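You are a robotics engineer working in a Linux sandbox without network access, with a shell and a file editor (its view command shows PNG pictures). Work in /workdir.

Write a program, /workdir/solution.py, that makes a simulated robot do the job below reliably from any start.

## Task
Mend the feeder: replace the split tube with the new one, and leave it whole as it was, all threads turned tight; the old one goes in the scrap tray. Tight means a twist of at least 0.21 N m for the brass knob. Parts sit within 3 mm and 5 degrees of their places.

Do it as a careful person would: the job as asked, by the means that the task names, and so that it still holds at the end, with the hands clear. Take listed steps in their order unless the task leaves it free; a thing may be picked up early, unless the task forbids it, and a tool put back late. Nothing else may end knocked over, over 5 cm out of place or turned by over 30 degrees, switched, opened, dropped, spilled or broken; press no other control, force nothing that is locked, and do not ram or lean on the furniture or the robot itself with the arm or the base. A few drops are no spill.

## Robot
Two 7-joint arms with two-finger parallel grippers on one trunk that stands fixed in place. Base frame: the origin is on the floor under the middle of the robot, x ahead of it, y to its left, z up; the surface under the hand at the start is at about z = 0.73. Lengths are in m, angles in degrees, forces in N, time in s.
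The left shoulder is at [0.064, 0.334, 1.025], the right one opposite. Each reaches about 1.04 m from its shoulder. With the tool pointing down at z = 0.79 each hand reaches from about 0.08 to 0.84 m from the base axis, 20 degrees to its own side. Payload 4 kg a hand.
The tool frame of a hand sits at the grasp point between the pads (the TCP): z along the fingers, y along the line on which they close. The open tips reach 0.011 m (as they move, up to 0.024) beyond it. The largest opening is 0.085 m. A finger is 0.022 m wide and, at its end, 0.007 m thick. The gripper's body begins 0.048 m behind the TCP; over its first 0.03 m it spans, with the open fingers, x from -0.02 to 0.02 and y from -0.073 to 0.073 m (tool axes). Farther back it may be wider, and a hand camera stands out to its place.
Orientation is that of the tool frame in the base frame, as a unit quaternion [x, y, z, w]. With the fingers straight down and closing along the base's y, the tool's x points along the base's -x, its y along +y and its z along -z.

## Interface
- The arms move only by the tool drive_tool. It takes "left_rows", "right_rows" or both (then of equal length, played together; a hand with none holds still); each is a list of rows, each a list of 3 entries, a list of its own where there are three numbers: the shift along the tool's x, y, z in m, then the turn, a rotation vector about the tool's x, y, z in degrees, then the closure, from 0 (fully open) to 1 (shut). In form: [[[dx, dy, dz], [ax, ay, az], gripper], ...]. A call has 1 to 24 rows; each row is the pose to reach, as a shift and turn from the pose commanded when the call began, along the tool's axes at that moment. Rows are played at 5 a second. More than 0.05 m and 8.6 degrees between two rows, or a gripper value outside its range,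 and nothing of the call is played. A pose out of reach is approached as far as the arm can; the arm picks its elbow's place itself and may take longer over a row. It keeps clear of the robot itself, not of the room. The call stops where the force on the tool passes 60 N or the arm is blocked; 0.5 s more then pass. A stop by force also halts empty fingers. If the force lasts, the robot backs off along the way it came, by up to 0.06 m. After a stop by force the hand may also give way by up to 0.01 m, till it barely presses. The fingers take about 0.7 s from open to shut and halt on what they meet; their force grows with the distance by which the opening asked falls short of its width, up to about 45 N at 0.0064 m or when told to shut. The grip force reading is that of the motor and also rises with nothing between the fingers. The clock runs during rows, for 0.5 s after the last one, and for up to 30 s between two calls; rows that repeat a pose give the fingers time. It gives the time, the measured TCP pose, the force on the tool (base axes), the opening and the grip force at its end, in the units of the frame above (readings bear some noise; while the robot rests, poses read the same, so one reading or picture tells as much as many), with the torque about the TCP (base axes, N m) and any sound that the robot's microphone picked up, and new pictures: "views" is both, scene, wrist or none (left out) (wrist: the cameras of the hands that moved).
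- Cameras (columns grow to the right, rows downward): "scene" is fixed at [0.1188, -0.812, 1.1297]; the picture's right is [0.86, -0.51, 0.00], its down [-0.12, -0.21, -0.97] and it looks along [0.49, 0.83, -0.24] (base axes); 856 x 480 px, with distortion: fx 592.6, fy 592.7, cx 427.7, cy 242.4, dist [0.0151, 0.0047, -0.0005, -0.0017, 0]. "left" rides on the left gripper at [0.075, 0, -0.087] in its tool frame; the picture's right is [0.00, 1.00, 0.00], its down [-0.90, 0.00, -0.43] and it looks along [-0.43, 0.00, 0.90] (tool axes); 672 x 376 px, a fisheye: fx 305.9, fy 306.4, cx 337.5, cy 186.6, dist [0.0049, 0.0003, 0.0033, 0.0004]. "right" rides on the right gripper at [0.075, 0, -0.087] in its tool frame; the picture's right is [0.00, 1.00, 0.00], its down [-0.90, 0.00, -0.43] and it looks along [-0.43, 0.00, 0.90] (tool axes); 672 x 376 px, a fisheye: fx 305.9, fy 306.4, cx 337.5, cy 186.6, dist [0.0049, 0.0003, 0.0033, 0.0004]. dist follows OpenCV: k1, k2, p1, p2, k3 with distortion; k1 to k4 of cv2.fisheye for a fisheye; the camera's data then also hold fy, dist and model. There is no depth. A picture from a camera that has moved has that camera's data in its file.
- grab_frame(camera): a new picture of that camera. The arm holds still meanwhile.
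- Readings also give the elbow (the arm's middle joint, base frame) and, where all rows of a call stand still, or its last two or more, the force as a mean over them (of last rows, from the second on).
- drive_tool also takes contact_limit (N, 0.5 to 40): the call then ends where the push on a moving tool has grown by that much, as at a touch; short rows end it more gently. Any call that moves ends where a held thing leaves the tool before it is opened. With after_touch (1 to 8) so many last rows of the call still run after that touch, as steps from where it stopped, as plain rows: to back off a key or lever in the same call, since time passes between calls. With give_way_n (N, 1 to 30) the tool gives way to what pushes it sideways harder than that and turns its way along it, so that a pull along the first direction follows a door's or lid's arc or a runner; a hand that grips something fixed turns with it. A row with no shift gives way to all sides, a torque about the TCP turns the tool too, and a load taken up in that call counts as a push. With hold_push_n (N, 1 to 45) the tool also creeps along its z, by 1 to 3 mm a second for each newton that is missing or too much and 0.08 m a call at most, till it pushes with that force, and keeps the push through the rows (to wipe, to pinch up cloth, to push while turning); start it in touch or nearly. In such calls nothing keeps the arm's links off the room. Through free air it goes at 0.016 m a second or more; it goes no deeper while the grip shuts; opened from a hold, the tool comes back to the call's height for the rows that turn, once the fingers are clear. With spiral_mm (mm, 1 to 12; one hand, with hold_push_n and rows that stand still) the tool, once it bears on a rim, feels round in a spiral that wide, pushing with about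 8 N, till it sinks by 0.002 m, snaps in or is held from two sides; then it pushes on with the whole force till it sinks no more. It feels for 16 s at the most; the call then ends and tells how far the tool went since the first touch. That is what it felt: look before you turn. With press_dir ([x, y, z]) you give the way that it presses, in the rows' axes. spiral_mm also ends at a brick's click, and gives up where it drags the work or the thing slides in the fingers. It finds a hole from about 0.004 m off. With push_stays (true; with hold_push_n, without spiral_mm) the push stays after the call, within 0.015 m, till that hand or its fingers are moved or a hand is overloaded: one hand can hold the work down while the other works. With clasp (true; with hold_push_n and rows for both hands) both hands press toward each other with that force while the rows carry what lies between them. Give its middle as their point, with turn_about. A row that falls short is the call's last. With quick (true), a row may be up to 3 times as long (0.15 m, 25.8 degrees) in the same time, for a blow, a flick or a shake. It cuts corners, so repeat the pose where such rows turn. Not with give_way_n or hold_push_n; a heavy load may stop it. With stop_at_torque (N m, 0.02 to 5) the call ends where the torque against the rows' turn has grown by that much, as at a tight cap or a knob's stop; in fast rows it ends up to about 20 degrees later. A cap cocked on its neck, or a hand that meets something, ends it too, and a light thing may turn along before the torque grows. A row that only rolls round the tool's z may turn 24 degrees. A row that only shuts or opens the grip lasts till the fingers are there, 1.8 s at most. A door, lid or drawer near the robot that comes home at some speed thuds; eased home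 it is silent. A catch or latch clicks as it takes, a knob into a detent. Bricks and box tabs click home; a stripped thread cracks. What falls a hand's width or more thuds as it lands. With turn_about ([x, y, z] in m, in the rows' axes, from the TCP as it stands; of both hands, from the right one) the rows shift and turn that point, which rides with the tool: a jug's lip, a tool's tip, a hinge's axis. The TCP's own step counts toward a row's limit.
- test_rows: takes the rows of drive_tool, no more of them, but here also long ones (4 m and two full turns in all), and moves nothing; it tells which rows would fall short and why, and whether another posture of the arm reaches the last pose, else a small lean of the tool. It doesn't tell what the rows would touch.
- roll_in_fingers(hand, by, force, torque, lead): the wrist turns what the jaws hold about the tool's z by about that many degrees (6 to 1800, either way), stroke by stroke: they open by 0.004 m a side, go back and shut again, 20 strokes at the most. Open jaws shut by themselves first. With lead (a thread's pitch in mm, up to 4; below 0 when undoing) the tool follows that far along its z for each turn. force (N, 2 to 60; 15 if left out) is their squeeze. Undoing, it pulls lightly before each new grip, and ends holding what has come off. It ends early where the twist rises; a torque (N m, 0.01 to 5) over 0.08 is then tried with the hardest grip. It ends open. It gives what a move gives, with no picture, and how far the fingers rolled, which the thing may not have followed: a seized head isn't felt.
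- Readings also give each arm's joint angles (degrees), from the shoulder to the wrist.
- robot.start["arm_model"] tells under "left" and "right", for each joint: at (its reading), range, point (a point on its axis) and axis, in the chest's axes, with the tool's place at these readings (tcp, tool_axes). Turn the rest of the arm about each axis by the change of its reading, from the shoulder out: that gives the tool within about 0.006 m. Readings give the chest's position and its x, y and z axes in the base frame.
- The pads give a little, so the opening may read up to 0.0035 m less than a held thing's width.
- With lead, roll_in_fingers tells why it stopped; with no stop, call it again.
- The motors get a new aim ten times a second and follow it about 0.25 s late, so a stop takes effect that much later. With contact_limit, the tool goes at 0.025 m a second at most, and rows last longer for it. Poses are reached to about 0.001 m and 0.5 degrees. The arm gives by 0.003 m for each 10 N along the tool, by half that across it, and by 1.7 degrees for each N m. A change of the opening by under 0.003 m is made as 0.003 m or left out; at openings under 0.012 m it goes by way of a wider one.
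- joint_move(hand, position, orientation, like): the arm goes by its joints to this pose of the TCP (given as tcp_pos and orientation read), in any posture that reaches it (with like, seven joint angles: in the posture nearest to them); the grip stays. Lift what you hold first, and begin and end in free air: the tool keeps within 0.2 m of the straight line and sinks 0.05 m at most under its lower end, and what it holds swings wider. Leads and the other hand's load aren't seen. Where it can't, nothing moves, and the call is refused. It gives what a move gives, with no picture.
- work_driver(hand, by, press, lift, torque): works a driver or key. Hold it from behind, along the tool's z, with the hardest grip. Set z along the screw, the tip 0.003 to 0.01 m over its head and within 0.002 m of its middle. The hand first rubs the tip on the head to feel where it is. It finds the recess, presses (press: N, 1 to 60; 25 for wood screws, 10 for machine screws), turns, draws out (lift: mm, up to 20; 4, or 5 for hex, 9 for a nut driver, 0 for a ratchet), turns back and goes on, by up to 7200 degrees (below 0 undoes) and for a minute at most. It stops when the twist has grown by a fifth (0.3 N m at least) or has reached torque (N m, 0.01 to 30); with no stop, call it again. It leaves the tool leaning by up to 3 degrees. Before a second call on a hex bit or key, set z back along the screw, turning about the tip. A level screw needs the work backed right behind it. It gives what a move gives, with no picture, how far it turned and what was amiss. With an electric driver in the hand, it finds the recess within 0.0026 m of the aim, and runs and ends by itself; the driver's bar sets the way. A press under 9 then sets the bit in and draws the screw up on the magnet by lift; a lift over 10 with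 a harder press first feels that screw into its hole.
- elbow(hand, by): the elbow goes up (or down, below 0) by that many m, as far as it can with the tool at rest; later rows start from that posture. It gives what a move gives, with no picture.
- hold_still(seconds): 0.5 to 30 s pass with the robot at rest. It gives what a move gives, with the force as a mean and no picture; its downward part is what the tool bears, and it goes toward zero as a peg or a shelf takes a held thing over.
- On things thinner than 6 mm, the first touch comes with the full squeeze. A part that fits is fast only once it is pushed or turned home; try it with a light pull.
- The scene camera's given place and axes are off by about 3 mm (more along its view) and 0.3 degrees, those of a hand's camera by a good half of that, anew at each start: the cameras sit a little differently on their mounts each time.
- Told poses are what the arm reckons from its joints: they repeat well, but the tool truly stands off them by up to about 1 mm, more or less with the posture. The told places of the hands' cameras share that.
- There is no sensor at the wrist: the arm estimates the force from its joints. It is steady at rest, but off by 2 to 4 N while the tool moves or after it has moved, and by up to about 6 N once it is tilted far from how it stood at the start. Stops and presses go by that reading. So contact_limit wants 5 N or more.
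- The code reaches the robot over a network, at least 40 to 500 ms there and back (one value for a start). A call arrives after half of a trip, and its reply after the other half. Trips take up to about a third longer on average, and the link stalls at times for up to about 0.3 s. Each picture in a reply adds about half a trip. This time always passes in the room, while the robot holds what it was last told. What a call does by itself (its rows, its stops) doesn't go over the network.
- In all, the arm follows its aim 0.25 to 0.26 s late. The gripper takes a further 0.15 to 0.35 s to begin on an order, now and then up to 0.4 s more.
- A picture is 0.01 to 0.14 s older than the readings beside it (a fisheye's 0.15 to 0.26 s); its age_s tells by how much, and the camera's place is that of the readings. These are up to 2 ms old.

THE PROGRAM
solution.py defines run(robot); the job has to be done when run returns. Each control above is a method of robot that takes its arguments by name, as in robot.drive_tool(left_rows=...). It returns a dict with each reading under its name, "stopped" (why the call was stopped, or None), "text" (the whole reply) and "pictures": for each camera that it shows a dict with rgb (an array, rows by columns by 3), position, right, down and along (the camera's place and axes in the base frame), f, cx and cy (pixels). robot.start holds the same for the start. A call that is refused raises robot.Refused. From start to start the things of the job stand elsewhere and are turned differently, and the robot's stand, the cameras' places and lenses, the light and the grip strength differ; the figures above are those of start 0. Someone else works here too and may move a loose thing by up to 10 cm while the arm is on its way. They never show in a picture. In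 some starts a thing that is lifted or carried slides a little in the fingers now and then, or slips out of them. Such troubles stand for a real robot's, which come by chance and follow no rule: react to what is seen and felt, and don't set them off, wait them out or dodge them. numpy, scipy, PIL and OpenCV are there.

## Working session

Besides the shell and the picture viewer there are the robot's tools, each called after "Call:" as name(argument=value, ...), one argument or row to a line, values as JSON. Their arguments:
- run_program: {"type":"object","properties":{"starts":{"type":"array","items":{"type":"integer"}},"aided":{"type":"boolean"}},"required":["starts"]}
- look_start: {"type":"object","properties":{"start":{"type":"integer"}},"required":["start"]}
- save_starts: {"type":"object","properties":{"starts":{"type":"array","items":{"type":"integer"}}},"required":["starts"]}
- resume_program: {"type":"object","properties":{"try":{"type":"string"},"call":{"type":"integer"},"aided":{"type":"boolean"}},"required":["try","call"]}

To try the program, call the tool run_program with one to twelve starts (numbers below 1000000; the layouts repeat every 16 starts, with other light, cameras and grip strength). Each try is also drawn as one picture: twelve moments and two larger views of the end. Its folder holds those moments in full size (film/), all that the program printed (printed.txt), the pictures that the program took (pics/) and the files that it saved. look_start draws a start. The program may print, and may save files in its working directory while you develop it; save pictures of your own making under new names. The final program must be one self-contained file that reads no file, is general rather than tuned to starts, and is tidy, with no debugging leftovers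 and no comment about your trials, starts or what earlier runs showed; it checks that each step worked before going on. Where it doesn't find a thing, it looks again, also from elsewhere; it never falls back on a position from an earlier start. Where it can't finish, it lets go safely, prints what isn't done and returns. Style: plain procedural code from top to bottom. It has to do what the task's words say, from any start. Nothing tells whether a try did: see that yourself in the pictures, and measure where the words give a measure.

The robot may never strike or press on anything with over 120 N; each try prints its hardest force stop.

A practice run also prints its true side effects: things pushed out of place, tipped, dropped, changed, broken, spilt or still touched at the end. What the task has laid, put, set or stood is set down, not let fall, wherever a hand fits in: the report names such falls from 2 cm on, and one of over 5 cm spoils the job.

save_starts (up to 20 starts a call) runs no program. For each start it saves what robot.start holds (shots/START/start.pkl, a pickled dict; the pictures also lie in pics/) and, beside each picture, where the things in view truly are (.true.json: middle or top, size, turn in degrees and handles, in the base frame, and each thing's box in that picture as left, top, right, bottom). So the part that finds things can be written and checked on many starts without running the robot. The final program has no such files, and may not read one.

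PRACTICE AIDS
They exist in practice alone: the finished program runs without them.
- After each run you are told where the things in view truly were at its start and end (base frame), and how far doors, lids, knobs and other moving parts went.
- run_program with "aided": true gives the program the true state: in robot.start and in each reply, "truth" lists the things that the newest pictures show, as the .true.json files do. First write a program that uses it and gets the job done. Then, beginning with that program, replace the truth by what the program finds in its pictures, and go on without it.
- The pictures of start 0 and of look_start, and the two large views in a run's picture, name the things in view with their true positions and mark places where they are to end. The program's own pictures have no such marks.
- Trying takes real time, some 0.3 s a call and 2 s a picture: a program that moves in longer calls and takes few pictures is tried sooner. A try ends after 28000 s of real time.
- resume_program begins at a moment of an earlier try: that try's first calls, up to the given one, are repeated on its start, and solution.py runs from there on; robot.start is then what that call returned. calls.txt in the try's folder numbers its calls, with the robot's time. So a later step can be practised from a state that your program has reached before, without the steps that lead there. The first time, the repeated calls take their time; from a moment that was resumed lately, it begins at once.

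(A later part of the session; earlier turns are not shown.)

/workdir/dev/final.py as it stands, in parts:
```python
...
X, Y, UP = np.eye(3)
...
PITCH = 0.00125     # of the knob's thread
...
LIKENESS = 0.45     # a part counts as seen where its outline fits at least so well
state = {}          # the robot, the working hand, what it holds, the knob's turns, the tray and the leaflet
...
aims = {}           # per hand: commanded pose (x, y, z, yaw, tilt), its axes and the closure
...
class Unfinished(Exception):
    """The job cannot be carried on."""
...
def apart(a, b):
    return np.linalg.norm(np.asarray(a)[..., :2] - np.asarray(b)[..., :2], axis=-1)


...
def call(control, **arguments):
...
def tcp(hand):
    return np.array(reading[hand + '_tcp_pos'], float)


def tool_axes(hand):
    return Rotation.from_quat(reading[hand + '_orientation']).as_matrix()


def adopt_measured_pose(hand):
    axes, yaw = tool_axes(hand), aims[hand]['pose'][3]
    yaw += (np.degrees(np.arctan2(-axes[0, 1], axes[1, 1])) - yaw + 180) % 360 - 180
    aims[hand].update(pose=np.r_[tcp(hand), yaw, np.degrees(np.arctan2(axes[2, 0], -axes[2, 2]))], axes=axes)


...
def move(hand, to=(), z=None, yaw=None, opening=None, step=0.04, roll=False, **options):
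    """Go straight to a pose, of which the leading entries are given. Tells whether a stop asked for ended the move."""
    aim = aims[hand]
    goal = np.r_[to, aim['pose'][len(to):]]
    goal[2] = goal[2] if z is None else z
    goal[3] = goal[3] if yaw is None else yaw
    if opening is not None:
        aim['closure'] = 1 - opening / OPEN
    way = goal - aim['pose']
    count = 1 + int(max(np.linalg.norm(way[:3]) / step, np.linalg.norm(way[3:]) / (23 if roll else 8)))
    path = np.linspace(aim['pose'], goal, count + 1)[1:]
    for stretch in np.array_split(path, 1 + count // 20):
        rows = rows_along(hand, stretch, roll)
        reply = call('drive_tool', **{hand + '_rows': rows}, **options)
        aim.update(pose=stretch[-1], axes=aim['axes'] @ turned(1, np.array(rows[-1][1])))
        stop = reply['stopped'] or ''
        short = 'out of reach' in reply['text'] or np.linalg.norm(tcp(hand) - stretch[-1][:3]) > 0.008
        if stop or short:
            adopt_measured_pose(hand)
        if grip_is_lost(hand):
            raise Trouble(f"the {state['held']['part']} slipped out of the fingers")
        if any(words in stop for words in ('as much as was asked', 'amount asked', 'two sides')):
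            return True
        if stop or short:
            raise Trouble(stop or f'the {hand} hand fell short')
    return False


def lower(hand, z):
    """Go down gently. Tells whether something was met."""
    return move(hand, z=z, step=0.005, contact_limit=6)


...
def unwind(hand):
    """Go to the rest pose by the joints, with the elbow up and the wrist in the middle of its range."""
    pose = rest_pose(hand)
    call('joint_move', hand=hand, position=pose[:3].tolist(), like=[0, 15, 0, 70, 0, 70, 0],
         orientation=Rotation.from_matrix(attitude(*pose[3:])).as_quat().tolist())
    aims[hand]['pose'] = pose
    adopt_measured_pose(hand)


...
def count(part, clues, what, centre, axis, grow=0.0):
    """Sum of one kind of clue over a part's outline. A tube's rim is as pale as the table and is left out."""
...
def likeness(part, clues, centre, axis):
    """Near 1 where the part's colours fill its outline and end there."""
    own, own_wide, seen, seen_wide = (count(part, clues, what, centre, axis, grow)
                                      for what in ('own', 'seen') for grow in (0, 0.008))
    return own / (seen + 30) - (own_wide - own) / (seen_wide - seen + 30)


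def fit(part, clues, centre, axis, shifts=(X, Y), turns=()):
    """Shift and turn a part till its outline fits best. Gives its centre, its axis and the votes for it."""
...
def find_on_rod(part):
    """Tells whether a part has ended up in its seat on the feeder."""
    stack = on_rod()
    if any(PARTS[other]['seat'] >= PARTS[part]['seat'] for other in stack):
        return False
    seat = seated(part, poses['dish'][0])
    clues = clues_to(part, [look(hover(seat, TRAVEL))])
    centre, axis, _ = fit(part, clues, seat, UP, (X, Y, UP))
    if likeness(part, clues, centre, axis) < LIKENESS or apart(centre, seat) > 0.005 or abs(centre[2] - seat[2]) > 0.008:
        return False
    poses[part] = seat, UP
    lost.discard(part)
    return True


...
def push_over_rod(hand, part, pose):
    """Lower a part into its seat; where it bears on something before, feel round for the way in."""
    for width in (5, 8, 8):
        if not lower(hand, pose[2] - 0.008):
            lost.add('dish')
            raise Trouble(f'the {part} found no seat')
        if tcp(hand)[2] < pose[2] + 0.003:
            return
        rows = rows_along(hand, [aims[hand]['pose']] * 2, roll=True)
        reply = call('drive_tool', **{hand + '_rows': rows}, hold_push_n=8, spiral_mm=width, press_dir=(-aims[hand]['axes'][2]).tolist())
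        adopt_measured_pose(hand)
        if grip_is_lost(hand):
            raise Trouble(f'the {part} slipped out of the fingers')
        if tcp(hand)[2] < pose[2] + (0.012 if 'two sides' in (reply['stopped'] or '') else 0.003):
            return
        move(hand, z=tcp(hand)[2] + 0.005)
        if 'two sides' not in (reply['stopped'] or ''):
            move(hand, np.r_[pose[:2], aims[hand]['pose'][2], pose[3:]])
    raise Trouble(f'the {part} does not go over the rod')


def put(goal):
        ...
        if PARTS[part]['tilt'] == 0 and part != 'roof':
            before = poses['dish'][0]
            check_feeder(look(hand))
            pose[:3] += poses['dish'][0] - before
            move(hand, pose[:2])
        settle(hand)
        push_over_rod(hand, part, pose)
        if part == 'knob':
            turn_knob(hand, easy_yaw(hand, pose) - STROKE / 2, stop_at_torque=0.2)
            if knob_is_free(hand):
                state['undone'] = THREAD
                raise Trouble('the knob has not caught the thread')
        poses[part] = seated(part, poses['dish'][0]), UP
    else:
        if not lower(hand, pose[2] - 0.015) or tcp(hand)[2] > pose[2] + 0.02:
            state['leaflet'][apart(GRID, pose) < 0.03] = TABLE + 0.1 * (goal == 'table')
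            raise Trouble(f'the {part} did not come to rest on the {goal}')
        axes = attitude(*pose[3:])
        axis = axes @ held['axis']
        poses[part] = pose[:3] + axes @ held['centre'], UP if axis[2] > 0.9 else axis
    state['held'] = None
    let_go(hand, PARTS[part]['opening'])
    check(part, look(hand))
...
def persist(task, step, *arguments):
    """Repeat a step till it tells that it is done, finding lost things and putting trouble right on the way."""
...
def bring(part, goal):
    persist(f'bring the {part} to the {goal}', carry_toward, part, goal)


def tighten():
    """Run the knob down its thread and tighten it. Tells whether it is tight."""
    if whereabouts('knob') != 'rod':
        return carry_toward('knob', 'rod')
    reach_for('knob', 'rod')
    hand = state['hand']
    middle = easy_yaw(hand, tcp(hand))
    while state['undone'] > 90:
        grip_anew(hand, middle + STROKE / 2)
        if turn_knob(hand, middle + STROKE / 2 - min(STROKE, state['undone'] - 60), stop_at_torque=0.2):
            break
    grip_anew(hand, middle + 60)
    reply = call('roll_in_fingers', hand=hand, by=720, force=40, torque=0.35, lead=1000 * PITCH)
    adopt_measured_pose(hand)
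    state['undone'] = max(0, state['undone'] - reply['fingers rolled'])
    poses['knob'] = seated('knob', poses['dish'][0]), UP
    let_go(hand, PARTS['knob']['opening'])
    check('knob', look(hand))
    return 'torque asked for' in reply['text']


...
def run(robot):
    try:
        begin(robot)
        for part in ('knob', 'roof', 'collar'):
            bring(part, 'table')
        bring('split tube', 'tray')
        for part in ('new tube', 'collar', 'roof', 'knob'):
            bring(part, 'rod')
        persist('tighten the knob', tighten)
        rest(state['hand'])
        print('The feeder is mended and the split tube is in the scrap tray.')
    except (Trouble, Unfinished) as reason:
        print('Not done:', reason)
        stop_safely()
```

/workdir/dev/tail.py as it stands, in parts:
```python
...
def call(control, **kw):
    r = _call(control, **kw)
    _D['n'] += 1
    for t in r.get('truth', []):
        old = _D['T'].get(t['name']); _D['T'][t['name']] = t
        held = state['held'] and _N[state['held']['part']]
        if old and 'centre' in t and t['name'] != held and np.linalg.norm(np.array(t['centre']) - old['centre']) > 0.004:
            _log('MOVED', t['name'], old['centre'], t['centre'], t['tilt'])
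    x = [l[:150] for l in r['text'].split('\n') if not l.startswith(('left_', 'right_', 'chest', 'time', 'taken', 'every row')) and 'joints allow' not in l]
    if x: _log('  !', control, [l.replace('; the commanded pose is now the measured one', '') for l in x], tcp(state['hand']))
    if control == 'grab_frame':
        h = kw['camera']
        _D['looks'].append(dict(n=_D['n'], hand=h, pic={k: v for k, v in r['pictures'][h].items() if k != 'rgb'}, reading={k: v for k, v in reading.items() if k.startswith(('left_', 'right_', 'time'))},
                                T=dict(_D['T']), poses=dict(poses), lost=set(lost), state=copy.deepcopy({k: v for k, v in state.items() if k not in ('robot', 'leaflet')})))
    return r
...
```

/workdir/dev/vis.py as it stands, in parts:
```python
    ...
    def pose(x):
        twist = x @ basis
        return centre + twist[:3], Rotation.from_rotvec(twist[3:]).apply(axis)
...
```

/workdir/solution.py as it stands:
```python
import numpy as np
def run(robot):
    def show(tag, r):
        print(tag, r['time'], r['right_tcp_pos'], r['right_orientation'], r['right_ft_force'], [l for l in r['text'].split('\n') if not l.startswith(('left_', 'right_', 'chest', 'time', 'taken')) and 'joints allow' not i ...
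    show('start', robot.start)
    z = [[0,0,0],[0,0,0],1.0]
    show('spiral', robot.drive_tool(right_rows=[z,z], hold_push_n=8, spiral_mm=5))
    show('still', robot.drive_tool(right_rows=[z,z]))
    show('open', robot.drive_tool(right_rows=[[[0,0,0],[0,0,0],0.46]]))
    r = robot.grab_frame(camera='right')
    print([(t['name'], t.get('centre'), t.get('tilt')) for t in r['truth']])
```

Call:
resume_program(
  try="021_start0",
  call=254,
  aided=true,
)

```text
start 0: the program ran to its end; ended at 427 s after 4 calls; force stops 0; side effects: none; picture: runs/022_start0/film.png
truly, at the start (base frame, m): feeder dish middle [0.581, -0.167, 0.819], turned -157.0 degrees; new tube middle [0.538, -0.373, 0.78], turned 92.0 degrees; copper roof middle [0.581, -0.167, 0.875], turned -157.0 degrees; brass knob middle [0.581, -0.167, 0.909], turned -157.0 degrees; split tube middle [0.581, -0.167, 0.79], turned -157.0 degrees; feeder scrap top [0.63, 0.2, 0.734], turned -90.0 degrees
truly, at the end (base frame, m): feeder dish middle [0.58, -0.168, 0.819], turned -157.0 degrees; new tube middle [0.581, -0.169, 0.79], turned 113.0 degrees; copper roof middle [0.58, -0.168, 0.875], turned -140.0 degrees; brass knob middle [0.519, -0.02, 0.743], turned -125.0 degrees; split tube middle [0.638, 0.208, 0.784], turned -146.0 degrees; feeder scrap top [0.63, 0.2, 0.734], turned -90.0 degrees; bird feeder leaflet middle [0.865, 0.029, 0.863], turned -83.0 degrees; scrap tray middle [0.63, 0.2, 0.747], turned -90.0 degrees
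start 405.0 [0.579, -0.1688, 0.9441] [0.988, 0.153, 0.003, -0.002] [2.8, 2.0, -1.8] ["stopped in row 8 (right hand): the force on the tool changed by as much as was asked; the commanded pose now lies on the row's line, as far along as the tool got"]
spiral 424.6 [0.5786, -0.1679, 0.9063] [0.989, 0.149, 0.007, 0.003] [8.5, 0.2, 6.8] ['the right tool went since the first touch: [-0.0005, 0.0004, 0.0002]']
still 425.5 [0.5786, -0.1678, 0.9063] [0.989, 0.149, 0.007, 0.003] [8.6, 0.3, 6.7] []
open 427.1 [0.5787, -0.1679, 0.9062] [0.989, 0.15, 0.007, 0.003] [0.6, 0.1, 0.6] []
[('feeder dish', [0.58, -0.168, 0.819], 0), ('new tube', [0.581, -0.169, 0.79], 0), ('copper roof', [0.58, -0.168, 0.875], 0), ('brass knob', [0.519, -0.02, 0.743], 0), ('split tube', [0.638, 0.208, 0.784], 0), ('feeder scrap', None, None), ('bird feeder leaflet', [0.865, 0.029, 0.863], 0), ('scrap tray', [0.63, 0.2, 0.747], 0)]
```

```bash
cd /workdir; python3 - <<'E'
s=open('dev/final.py').read()
def rep(a,b):
    global s
    assert s.count(a)==1,(s.count(a),a)
    s=s.replace(a,b)
rep("""def adopt_measured_pose(hand):
    axes, yaw = tool_axes(hand), aims[hand]['pose'][3]
""","""def adopt_measured_pose(hand, yaw):
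    \"\"\"Aim at where the hand is. Its yaw lies within half a turn of the one given.\"\"\"
    axes = tool_axes(hand)
""")
rep("""        short = 'out of reach' in reply['text'] or np.linalg.norm(tcp(hand) - stretch[-1][:3]) > 0.008
        if stop or short:
            adopt_measured_pose(hand)
""","""        short = 'out of reach' in reply['text']
        if "on the row's line" in stop:
            aim['pose'][2] = tcp(hand)[2]
        elif stop or short or np.linalg.norm(tcp(hand) - stretch[-1][:3]) > 0.007:
            adopt_measured_pose(hand, stretch[:, 3].mean())
""")
rep("""        if any(words in stop for words in ('as much as was asked', 'amount asked', 'two sides')):""","""        if 'asked' in stop:""")
rep('''def lower(hand, z):
    """Go down gently. Tells whether something was met."""
    return move(hand, z=z, step=0.005, contact_limit=6)
''','''def lower(hand, z, beyond=0.0):
    """Go down gently to a height, or a little beyond it. Tells whether the hand came to bear on something."""
    for limit in (6, 12, 12, 12):
        before = tcp(hand)[2]
        if not move(hand, z=z - beyond, step=0.005, contact_limit=limit):
            return False
        if tcp(hand)[2] < z + 0.003 or (limit > 6 and tcp(hand)[2] > before - 0.003):
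            break
    return True
''')
rep("""    aims[hand]['pose'] = pose
    adopt_measured_pose(hand)
""","""    adopt_measured_pose(hand, pose[3])
""")
rep("""        if not lower(hand, pose[2] - 0.008):""","""        if not lower(hand, pose[2], 0.01):""")
rep("""press_dir=(-aims[hand]['axes'][2]).tolist())
        adopt_measured_pose(hand)""","""press_dir=(-aims[hand]['axes'][2]).tolist())
        adopt_measured_pose(hand, pose[3])""")
rep("for width in (5, 8, 8):","for width in (4, 7, 9):")
rep("if not lower(hand, pose[2] - 0.015) or","if not lower(hand, pose[2], 0.025) or")
rep("""    reply = call('roll_in_fingers', hand=hand, by=720, force=40, torque=0.35, lead=1000 * PITCH)
    adopt_measured_pose(hand)""","""    reply = call('roll_in_fingers', hand=hand, by=min(state['undone'] + 540, 1800), force=40, torque=0.35, lead=1000 * PITCH)
    adopt_measured_pose(hand, middle)""")
s=s.replace("stop_at_torque=0.2","stop_at_torque=0.35")
rep("""    centre, axis, _ = fit(part, clues, seat, UP, (X, Y, UP))
    if likeness(part, clues, centre, axis) < LIKENESS or apart(centre, seat) > 0.005 or abs(centre[2] - seat[2]) > 0.008:
""","""    centre, axis, _ = fit(part, clues, seat, UP)
    if likeness(part, clues, centre, axis) < LIKENESS or apart(centre, seat) > 0.005:
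""")
rep("""        for part in ('knob', 'roof', 'collar'):
            bring(part, 'table')
        bring('split tube', 'tray')
        for part in ('new tube', 'collar', 'roof', 'knob'):
            bring(part, 'rod')
        persist('tighten the knob', tighten)
""","""        for _ in range(2):
            for part in ('knob', 'roof', 'collar'):
                bring(part, 'table')
            bring('split tube', 'tray')
            for part in ('new tube', 'collar', 'roof', 'knob'):
                bring(part, 'rod')
            persist('tighten the knob', tighten)
            if state['undone'] < 450:
                break
        else:
            raise Unfinished('the knob gets tight before the parts are seated')
""")
open('dev/final.py','w').write(s)
t=open('dev/tail.py').read()
t=t.replace("""[l.replace('; the commanded pose is now the measured one', '') for l in x]""","""[l.split('; the commanded')[0].replace('the force on the tool changed by as much as was asked', 'TOUCH') for l in x]""")
open('dev/tail.py','w').write(t)
E
cat dev/final.py dev/tail.py > solution.py; python3 -c "import solution"
```

```text
(no output)
```

Call:
run_program(
  starts=[1,2,3,5,6,7,8,9],
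  aided=true,
)

```text
start 1: the program ran to its end; ended at 932 s after 436 calls; force stops 0; side effects: none; picture: runs/023_start1/film.png
truly, at the start (base frame, m): feeder dish middle [0.509, 0.07, 0.819], turned -78.0 degrees; new tube middle [0.521, -0.095, 0.78], turned 131.0 degrees; copper roof middle [0.509, 0.07, 0.875], turned -78.0 degrees; brass knob middle [0.509, 0.07, 0.909], turned -78.0 degrees; split tube middle [0.509, 0.07, 0.79], turned -78.0 degrees; feeder scrap top [0.63, 0.3, 0.734], turned -90.0 degrees; scrap tray middle [0.63, 0.3, 0.747], turned -90.0 degrees
truly, at the end (base frame, m): feeder dish middle [0.513, 0.071, 0.819], turned -75.0 degrees; new tube middle [0.513, 0.07, 0.79], turned 108.0 degrees; copper roof middle [0.512, 0.071, 0.875], turned -53.0 degrees; brass knob middle [0.513, 0.071, 0.909], turned -119.0 degrees; split tube middle [0.634, 0.304, 0.784], turned -46.0 degrees; feeder scrap top [0.63, 0.3, 0.734], turned -90.0 degrees; scrap tray middle [0.63, 0.3, 0.747], turned -90.0 degrees
Trying again: the roof did not come to rest on the table
Trying again: the new tube is not where it should be
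Trying again: the roof does not go over the rod
The feeder is mended and the split tube is in the scrap tray.
time 932 calls 436 spirals 3

start 2: the program ran to its end; ended at 664 s after 331 calls; force stops 0; side effects: none; picture: runs/023_start2/film.png
truly, at the start (base frame, m): feeder dish middle [0.532, -0.07, 0.819], turned -79.0 degrees; new tube middle [0.488, -0.253, 0.78], turned 12.0 degrees; copper roof middle [0.532, -0.07, 0.875], turned -79.0 degrees; brass knob middle [0.532, -0.07, 0.909], turned -79.0 degrees; split tube middle [0.532, -0.07, 0.79], turned -79.0 degrees; feeder scrap top [0.63, 0.3, 0.734], turned -90.0 degrees; scrap tray middle [0.63, 0.3, 0.747], turned -90.0 degrees
truly, at the end (base frame, m): feeder dish middle [0.532, -0.069, 0.819], turned -79.0 degrees; new tube middle [0.531, -0.069, 0.79], turned 32.0 degrees; copper roof middle [0.532, -0.069, 0.875], turned -68.0 degrees; brass knob middle [0.532, -0.069, 0.909], turned -101.0 degrees; split tube middle [0.638, 0.304, 0.784], turned -46.0 degrees; feeder scrap top [0.63, 0.3, 0.734], turned -90.0 degrees; scrap tray middle [0.63, 0.3, 0.747], turned -90.0 degrees
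The feeder is mended and the split tube is in the scrap tray.
time 664 calls 331 spirals 1

start 3: the program ran to its end; ended at 717 s after 393 calls; force stops 0; side effects: none; picture: runs/023_start3/film.png
truly, at the start (base frame, m): feeder dish middle [0.654, 0.028, 0.819], turned -138.0 degrees; new tube middle [0.644, -0.195, 0.78], turned 147.0 degrees; copper roof middle [0.654, 0.028, 0.875], turned -138.0 degrees; brass knob middle [0.654, 0.028, 0.909], turned -138.0 degrees; split tube middle [0.654, 0.028, 0.79], turned -138.0 degrees; feeder scrap top [0.73, 0.25, 0.734], turned -90.0 degrees
truly, at the end (base frame, m): feeder dish middle [0.658, 0.025, 0.819], turned -134.0 degrees; new tube middle [0.658, 0.025, 0.79], turned 131.0 degrees; copper roof middle [0.658, 0.024, 0.875], turned -129.0 degrees; brass knob middle [0.658, 0.025, 0.909], turned -161.0 degrees; split tube middle [0.737, 0.254, 0.784], turned -107.0 degrees; feeder scrap top [0.73, 0.25, 0.734], turned -90.0 degrees
Trying again: the new tube is not where it should be
Trying again: the roof has been moved
Trying again: the roof has been moved
The feeder is mended and the split tube is in the scrap tray.
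time 717 calls 393 spirals 0

start 5: the program ran to its end; ended at 624 s after 362 calls; force stops 0; side effects: none; picture: runs/023_start5/film.png
truly, at the start (base frame, m): feeder dish middle [0.637, 0.056, 0.819], turned -139.0 degrees; new tube middle [0.624, -0.141, 0.78], turned -14.0 degrees; copper roof middle [0.637, 0.056, 0.875], turned -139.0 degrees; brass knob middle [0.637, 0.056, 0.909], turned -139.0 degrees; split tube middle [0.637, 0.056, 0.79], turned -139.0 degrees; feeder scrap top [0.68, 0.35, 0.734], turned -90.0 degrees
truly, at the end (base frame, m): feeder dish middle [0.637, 0.056, 0.819], turned -139.0 degrees; new tube middle [0.637, 0.057, 0.79], turned -18.0 degrees; wooden collar middle [0.637, 0.056, 0.843], turned -134.0 degrees; copper roof middle [0.637, 0.055, 0.875], turned -131.0 degrees; brass knob middle [0.637, 0.056, 0.909], turned -151.0 degrees; split tube middle [0.684, 0.351, 0.784], turned -107.0 degrees; feeder scrap top [0.68, 0.35, 0.734], turned -90.0 degrees; scrap tray middle [0.68, 0.35, 0.747], turned -90.0 degrees
The feeder is mended and the split tube is in the scrap tray.
time 624 calls 362 spirals 0

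start 6: the program ran to its end; ended at 837 s after 428 calls; force stops 0; side effects: none; picture: runs/023_start6/film.png
truly, at the start (base frame, m): feeder dish middle [0.482, -0.066, 0.819], turned -111.0 degrees; new tube middle [0.635, -0.39, 0.78], turned 8.0 degrees; wooden collar middle [0.482, -0.066, 0.843], turned -111.0 degrees; copper roof middle [0.482, -0.066, 0.875], turned -111.0 degrees; brass knob middle [0.482, -0.066, 0.909], turned -111.0 degrees; split tube middle [0.482, -0.066, 0.79], turned -111.0 degrees; feeder scrap top [0.63, 0.15, 0.734], turned -90.0 degrees; scrap tray middle [0.63, 0.15, 0.747], turned -90.0 degrees
truly, at the end (base frame, m): feeder dish middle [0.487, -0.061, 0.819], turned -117.0 degrees; new tube middle [0.487, -0.06, 0.79], turned 38.0 degrees; wooden collar middle [0.487, -0.06, 0.843], turned -130.0 degrees; copper roof middle [0.487, -0.061, 0.875], turned -87.0 degrees; brass knob middle [0.487, -0.061, 0.909], turned -90.0 degrees; split tube middle [0.638, 0.154, 0.784], turned -84.0 degrees; feeder scrap top [0.63, 0.15, 0.734], turned -90.0 degrees; bird feeder leaflet middle [0.831, -0.286, 0.863], turned -85.0 degrees
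Trying again: the roof slipped out of the fingers
Trying again: the collar has been moved
Trying again: the collar has been moved
Trying again: the knob slipped out of the fingers
Trying again: the knob slipped out of the fingers
The feeder is mended and the split tube is in the scrap tray.
time 837 calls 428 spirals 0

start 7: the program ran to its end; ended at 548 s after 339 calls; force stops 0; side effects: none; picture: runs/023_start7/film.png
truly, at the start (base frame, m): feeder dish middle [0.548, -0.142, 0.819], turned -151.0 degrees; new tube middle [0.729, -0.215, 0.78], turned -132.0 degrees; copper roof middle [0.548, -0.142, 0.875], turned -151.0 degrees; brass knob middle [0.548, -0.142, 0.909], turned -151.0 degrees; split tube middle [0.548, -0.142, 0.79], turned -151.0 degrees; feeder scrap top [0.68, 0.2, 0.734], turned -90.0 degrees; scrap tray middle [0.68, 0.2, 0.747], turned -90.0 degrees
truly, at the end (base frame, m): feeder dish middle [0.549, -0.141, 0.819], turned -152.0 degrees; new tube middle [0.549, -0.141, 0.79], turned -108.0 degrees; copper roof middle [0.55, -0.141, 0.875], turned -138.0 degrees; brass knob middle [0.549, -0.141, 0.909], turned -158.0 degrees; split tube middle [0.687, 0.204, 0.784], turned -121.0 degrees; feeder scrap top [0.68, 0.2, 0.734], turned -90.0 degrees
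The feeder is mended and the split tube is in the scrap tray.
time 548 calls 339 spirals 0

start 8: the program ran to its end; ended at 584 s after 336 calls; force stops 0; side effects: none; picture: runs/023_start8/film.png
truly, at the start (base frame, m): feeder dish middle [0.514, -0.105, 0.819], turned -150.0 degrees; new tube middle [0.487, -0.343, 0.78], turned -4.0 degrees; copper roof middle [0.514, -0.105, 0.875], turned -150.0 degrees; brass knob middle [0.514, -0.105, 0.909], turned -150.0 degrees; split tube middle [0.514, -0.105, 0.79], turned -150.0 degrees; feeder scrap top [0.63, 0.25, 0.734], turned -90.0 degrees; scrap tray middle [0.63, 0.25, 0.747], turned -90.0 degrees
truly, at the end (base frame, m): feeder dish middle [0.514, -0.104, 0.819], turned -150.0 degrees; new tube middle [0.515, -0.105, 0.79], turned 24.0 degrees; copper roof middle [0.515, -0.104, 0.875], turned -131.0 degrees; brass knob middle [0.514, -0.104, 0.909], turned -154.0 degrees; split tube middle [0.635, 0.255, 0.784], turned -127.0 degrees; feeder scrap top [0.63, 0.25, 0.734], turned -90.0 degrees; scrap tray middle [0.63, 0.25, 0.747], turned -90.0 degrees
The feeder is mended and the split tube is in the scrap tray.
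time 584 calls 336 spirals 1

start 9: the program ran to its end; ended at 929 s after 514 calls; force stops 0; side effects: none; picture: runs/023_start9/film.png
truly, at the start (base frame, m): feeder dish middle [0.516, -0.145, 0.819], turned -67.0 degrees; new tube middle [0.675, -0.16, 0.78], turned 37.0 degrees; wooden collar middle [0.516, -0.145, 0.843], turned -67.0 degrees; copper roof middle [0.516, -0.145, 0.875], turned -67.0 degrees; brass knob middle [0.516, -0.145, 0.909], turned -67.0 degrees; split tube middle [0.516, -0.145, 0.79], turned -67.0 degrees; feeder scrap top [0.63, 0.15, 0.734], turned -90.0 degrees
truly, at the end (base frame, m): feeder dish middle [0.517, -0.145, 0.819], turned -67.0 degrees; new tube middle [0.517, -0.146, 0.79], turned 60.0 degrees; wooden collar middle [0.516, -0.145, 0.843], turned -67.0 degrees; copper roof middle [0.517, -0.145, 0.875], turned -60.0 degrees; brass knob middle [0.517, -0.145, 0.909], turned -72.0 degrees; split tube middle [0.636, 0.156, 0.784], turned -46.0 degrees; feeder scrap top [0.63, 0.15, 0.734], turned -90.0 degrees
Trying again: something has been moved: new tube
Trying again: something has been moved: new tube
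Trying again: something has been moved: new tube
Trying again: something has been moved: new tube
Trying again: the new tube is not where it should be
Trying again: the new tube is not where it should be
Trying again: the new tube is not where it should be
The feeder is mended and the split tube is in the scrap tray.
time 929 calls 514 spirals 0
```

```bash
cd /workdir; cat > dev/lg.sh <<'E'
#!/bin/bash
# lg.sh run before after : log lines round troubles
grep -v "check_feeder.*shift\|unwind\| let_go left\| let_go right" $1/log.txt | grep -B${2:-4} -A${3:-2} "recover\|first touch" | grep -v "pick RAISED" | cut -c1-${4:-190}
E
chmod +x dev/lg.sh; dev/lg.sh runs/023_start1 5 3; echo; dev/lg.sh runs/023_start3 3 3
```

```text
104  235.3 pick roof table True left [0.51, 0.07, 0.918, 149.356, 0.0] later 0 in hand err [0.2, -0.2, 0.2] tilt 0 [50.7, 37.7, 35.7, 83.4, -22.9, 66.3, 19.1] 
109  247.3   ! drive_tool ['stopped in row 10 (left hand): TOUCH'] [0.58, -0.119, 0.861]
110  250.3 MOVED new tube [0.521, -0.095, 0.78] [0.513, -0.08, 0.78] 0
110  250.3   ! drive_tool ['stopped in row 10 (left hand): TOUCH'] [0.58, -0.12, 0.83]
111  252.0   ! drive_tool ['stopped in row 4 (left hand): TOUCH'] [0.58, -0.12, 0.83]
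111  252.0 recover the roof did not come to rest on the table 
118  271.7   ! drive_tool ['stopped in row 10 (left hand): TOUCH'] [0.46, 0.36, 0.787]
119  273.2   ! drive_tool ['stopped in row 3 (left hand): TOUCH'] [0.459, 0.36, 0.787]
123  279.9 check roof shift 1.4 like 0.973 err [-1.1, 0.4, 0.0] tilt 0 table 
--
160  342.1 pick split tube tray True left [0.509, 0.07, 0.837, 99.318, 40.0] later 40 in hand err [-0.5, 0.3, -0.3] tilt 0 [-6.5, 42.2, -22.0, 110.7, -57.4, 27.8, 123.6] 
166  359.0   ! drive_tool ['stopped in row 11 (left hand): TOUCH'] [0.633, 0.304, 0.819]
170  364.1 check split tube shift 0.8 like 0.886 err [-0.7, 0.5, 0.0] tilt 0 tray 
176  375.4 check RAISED the new tube is not where it should be like 0.003
181  385.3 recover the new tube is not where it should be 
183  388.3 find_on_rod new tube False like 0.017 
194  407.9 examine new tube [0.512, -0.088] False like 0.214 [0.266, -0.716, 0.758] [-1.0, 0.01, -0.0] err [-246.8, -636.3, -22.0] tilt 0 astray 
209  438.2 examine new tube [0.508, -0.088] False like 0.056 [0.266, -0.716, 0.758] [-1.0, 0.01, -0.0] err [-246.8, -636.3, -22.0] tilt 0 astray 
--
287  581.9 check roof shift 0.2 like 0.973 err [-1.3, 0.6, 0.0] tilt 0 table 
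289  584.3 check roof shift 1.3 like 0.962 err [-0.2, -0.2, 0.0] tilt 0 table 
297  596.9 pick roof rod True left [0.461, 0.361, 0.794, 183.958, 0.0] later 0 in hand err [0.3, 0.5, -0.1] tilt 0 [4.8, 34.7, 13.1, 114.5, -14.3, 32.4, 14.0] 
303  609.6   ! drive_tool ['stopped in row 15 (left hand): TOUCH'] [0.509, 0.07, 0.91]
304  611.3   ! drive_tool ['stopped in row 3 (left hand): TOUCH'] [0.51, 0.07, 0.91]
305  628.8   ! drive_tool ['the left tool went since the first touch: [-0.0012, 0.0002, -0.0001]'] [0.508, 0.071, 0.91]
308  632.5   ! drive_tool ['stopped in row 3 (left hand): TOUCH'] [0.509, 0.07, 0.91]
309  634.2   ! drive_tool ['stopped in row 3 (left hand): TOUCH'] [0.509, 0.071, 0.91]
310  651.8   ! drive_tool ['the left tool went since the first touch: [0.0018, 0.0019, 0.0007]'] [0.511, 0.072, 0.91]
313  655.6   ! drive_tool ['stopped in row 3 (left hand): TOUCH'] [0.513, 0.071, 0.91]
314  657.2   ! drive_tool ['stopped in row 3 (left hand): TOUCH'] [0.513, 0.071, 0.909]
315  674.8   ! drive_tool ['the left tool went since the first touch: [0.0006, -0.0001, 0.0001]'] [0.514, 0.071, 0.91]
317  677.1 push_over_rod RAISED the roof does not go over the rod like 0.962
317  677.1 recover the roof does not go over the rod 
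323  692.9   ! drive_tool ['stopped in row 11 (left hand): TOUCH'] [0.444, -0.118, 0.785]
324  694.4   ! drive_tool ['stopped in row 3 (left hand): TOUCH'] [0.444, -0.118, 0.785]
328  700.0 check roof shift 4.6 like 0.972 err [-0.1, 0.5, 0.0] tilt 0 table 

175  343.4 check split tube shift 1.4 like 0.945 err [0.4, -0.3, 0.0] tilt 0 tray 
181  351.5 check RAISED the new tube is not where it should be like 0.02
184  354.7 recover the new tube is not where it should be 
188  362.9 find_on_rod new tube False like 0.019 
199  378.6 examine new tube [0.64, -0.212] False like 0.234 [0.457, -0.779, 0.76] [-0.999, -0.039, -0.0] err [-186.7, -583.6, -19.9] tilt 0 astray 
208  394.8 examine new tube [0.64, -0.124] True like 0.89 [0.644, -0.196, 0.78] [0.0, 0.0, 1.0] err [-0.1, -1.0, 0.0] tilt 0 table 
--
273  488.1 check roof shift 28.9 like 0.967 err [22.8, 22.7, 0.0] tilt 0 table 
274  489.5 MOVED copper roof [0.436, -0.102, 0.751] [0.43, -0.107, 0.751] 0
276  492.5 recover the roof has been moved 
280  494.6 check roof shift 38.4 like 0.973 err [1.1, 1.1, 0.0] tilt 0 table 
283  497.8 recover the roof has been moved 
287  499.9 check roof shift 0.3 like 0.973 err [0.8, 0.9, 0.0] tilt 0 table 
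289  501.8 check roof shift 0.5 like 0.968 err [0.3, 0.9, 0.0] tilt 0 table 
300  514.8 pick roof rod True left [0.43, -0.106, 0.794, 129.843, 0.0] later 0 in hand err [0.5, 0.4, -0.4] tilt 0 [45.6, 50.3, -7.4, 77.8, 7.3, 52.0, -4.5] 
```

```bash
cd /workdir; dev/lg.sh runs/023_start6 3 3 170; echo; dev/lg.sh runs/023_start9 2 2 170 | head -50
```

```text
 97  214.8 check roof shift 0.4 like 0.932 err [0.1, 1.6, 0.0] tilt 0 rod 
104  225.8 pick roof table True right [0.484, -0.063, 0.919, 212.763, 0.0] later 0 in hand err [0.7, -0.4, -0.3] tilt 0 [8.2, 38.7, -40.5, 85.2, 26.2, 65.7, -20.8] 
106  228.0   ! drive_tool ['stopped in row 3 (right hand): the held thing left the tool'] [0.484, -0.064, 0.976]
110  236.3 recover the roof slipped out of the fingers 
112  237.4 find_on_rod roof True like 0.93 
115  239.6 check roof shift 1.1 like 0.931 err [0.5, 1.7, 0.0] tilt 0 rod 
117  241.5 check roof shift 0.8 like 0.934 err [-0.3, 1.6, 0.0] tilt 0 rod 
--
221  428.6 check collar shift 56.2 like 0.951 err [1.0, -6.0, 0.0] tilt 0 table 
222  430.4 MOVED wooden collar [0.475, 0.164, 0.741] [0.473, 0.199, 0.741] 0
224  433.8 recover the collar has been moved 
230  443.6 check collar shift 40.8 like 0.834 err [1.6, -0.1, 0.0] tilt 0 table 
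233  447.6 recover the collar has been moved 
237  450.7 check collar shift 0.5 like 0.804 err [1.2, 0.1, 0.0] tilt 0 table 
239  453.3 check collar shift 0.7 like 0.952 err [1.7, -0.3, 0.0] tilt 0 table 
246  464.1 pick collar rod True left [0.475, 0.199, 0.771, 161.78, 0.0] later 0 in hand err [2.0, 0.0, 0.0] tilt 0 [12.4, 40.1, -6.8, 108.8, 7.8, 30.7, -5.8] 
--
304  551.7 pick knob rod True right [0.6, -0.178, 0.769, 196.26, 0.0] later 0 in hand err [0.8, -0.4, -0.5] tilt 0 [-1.9, 56.0, -32.9, 80.6, 34.0, 53.0, -23.7] 
306  553.7   ! drive_tool ['stopped in row 5 (right hand): the held thing left the tool'] [0.6, -0.178, 0.862]
307  557.6 MOVED brass knob [0.626, -0.235, 0.744] [0.632, -0.248, 0.745] 86
310  562.6 recover the knob slipped out of the fingers 
312  564.5 find_on_rod knob False like -0.0 
324  583.4 examine knob [0.632, -0.248] True like 0.82 [0.633, -0.247, 0.745] [-0.443, 0.896, 0.0] err [0.5, 0.5, -0.2] tilt 86 astray 
325  583.4   ! test_rows ['right hand would fall short: row 12, 13, 14, 15, 16, 17, 18 (row 12: joint 7 at its end (1 is at the shoulder); short by 0.0 m and 32.0 degrees
--
332  592.8 check knob shift 0.8 like 0.839 err [1.2, -0.1, -0.2] tilt 86 astray 
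337  601.8 pick knob rod False right [0.634, -0.25, 0.772, 113.944, -0.0] later 0 in hand err [0.4, 0.6, 0.0] tilt 86 [29.1, 58.5, 42.7, 77.1, -41.6, 60.4, -45.7] 
340  606.4   ! drive_tool ['stopped in row 11 (right hand): the held thing left the tool'] [0.579, -0.232, 0.793]
344  616.0 recover the knob slipped out of the fingers 
346  618.0 find_on_rod knob False like -0.0 
358  638.8 examine knob [0.6, -0.24] True like 0.836 [0.6, -0.24, 0.743] [0.0, 0.0, 1.0] err [-0.4, -0.3, 0.5] tilt 0 table 
363  647.2 check knob shift 0.8 like 0.762 err [-0.2, 0.4, 0.5] tilt 0 table 

 37   61.3 check knob shift 0.2 like 0.782 err [0.7, 0.2, 0.5] tilt 0 rod 
 41   65.7 recover something has been moved: new tube 
 41   65.7 find_on_rod new tube False like 0.782 
 53   84.1 examine new tube [0.672, -0.176] True like 0.674 [0.401, -0.915, 0.742] [0.973, -0.017, -0.232] err [-273.8, -754.5, -37.5] tilt 0 astray 
--
 60   94.9 check knob shift 0.9 like 0.789 err [1.4, 0.2, 0.5] tilt 0 rod 
 64   99.3 recover something has been moved: new tube 
 64   99.3 find_on_rod new tube False like 0.789 
 76  117.5 examine new tube [0.672, -0.176] True like 0.662 [0.407, -0.895, 0.748] [0.987, 0.004, -0.163] err [-268.5, -735.4, -32.0] tilt 0 astray 
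--
 83  128.1 check knob shift 0.6 like 0.793 err [0.9, 0.3, 0.5] tilt 0 rod 
 87  132.3 recover something has been moved: new tube 
 87  132.3 find_on_rod new tube False like 0.793 
 99  149.3 examine new tube [0.672, -0.176] True like 0.535 [0.44, -0.859, 0.758] [0.999, -0.032, -0.0] err [-235.1, -698.5, -22.0] tilt 0 astray 
--
106  159.9 check knob shift 0.3 like 0.79 err [1.0, 0.3, 0.5] tilt 0 rod 
110  164.1 recover something has been moved: new tube 
110  164.1 find_on_rod new tube False like 0.79 
122  183.3 examine new tube [0.672, -0.176] True like 0.483 [0.309, -0.798, 0.779] [0.973, -0.23, -0.0] err [-365.7, -638.4, -1.0] tilt 0 astray 
--
263  470.9 check RAISED the new tube is not where it should be like 0.196
266  474.6 recover the new tube is not where it should be 
268  479.9 find_on_rod new tube False like -0.007 
280  499.5 examine new tube [0.668, -0.176] True like 0.708 [0.47, -0.767, 0.788] [-0.909, 0.396, 0.133] err [-205.1, -606.8, 7.7] tilt 0 astray 
285  510.6 check RAISED the new tube is not where it should be like -0.002
290  518.7 recover the new tube is not where it should be 
292  521.4 find_on_rod new tube False like 0.002 
304  540.1 examine new tube [0.672, -0.176] False like 0.178 [0.47, -0.767, 0.788] [-0.909, 0.396, 0.133] err [-205.1, -606.8, 7.7] tilt 0 astray 
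--
324  577.0 check RAISED the new tube is not where it should be like 0.005
327  580.6 recover the new tube is not where it should be 
329  585.1 find_on_rod new tube False like -0.007 
341  602.7 examine new tube [0.672, -0.176] False like 0.039 [0.44, -0.862, 0.756] [-0.912, 0.392, 0.12] err [-235.3, -702.4, -24.2] tilt 0 astray 
```

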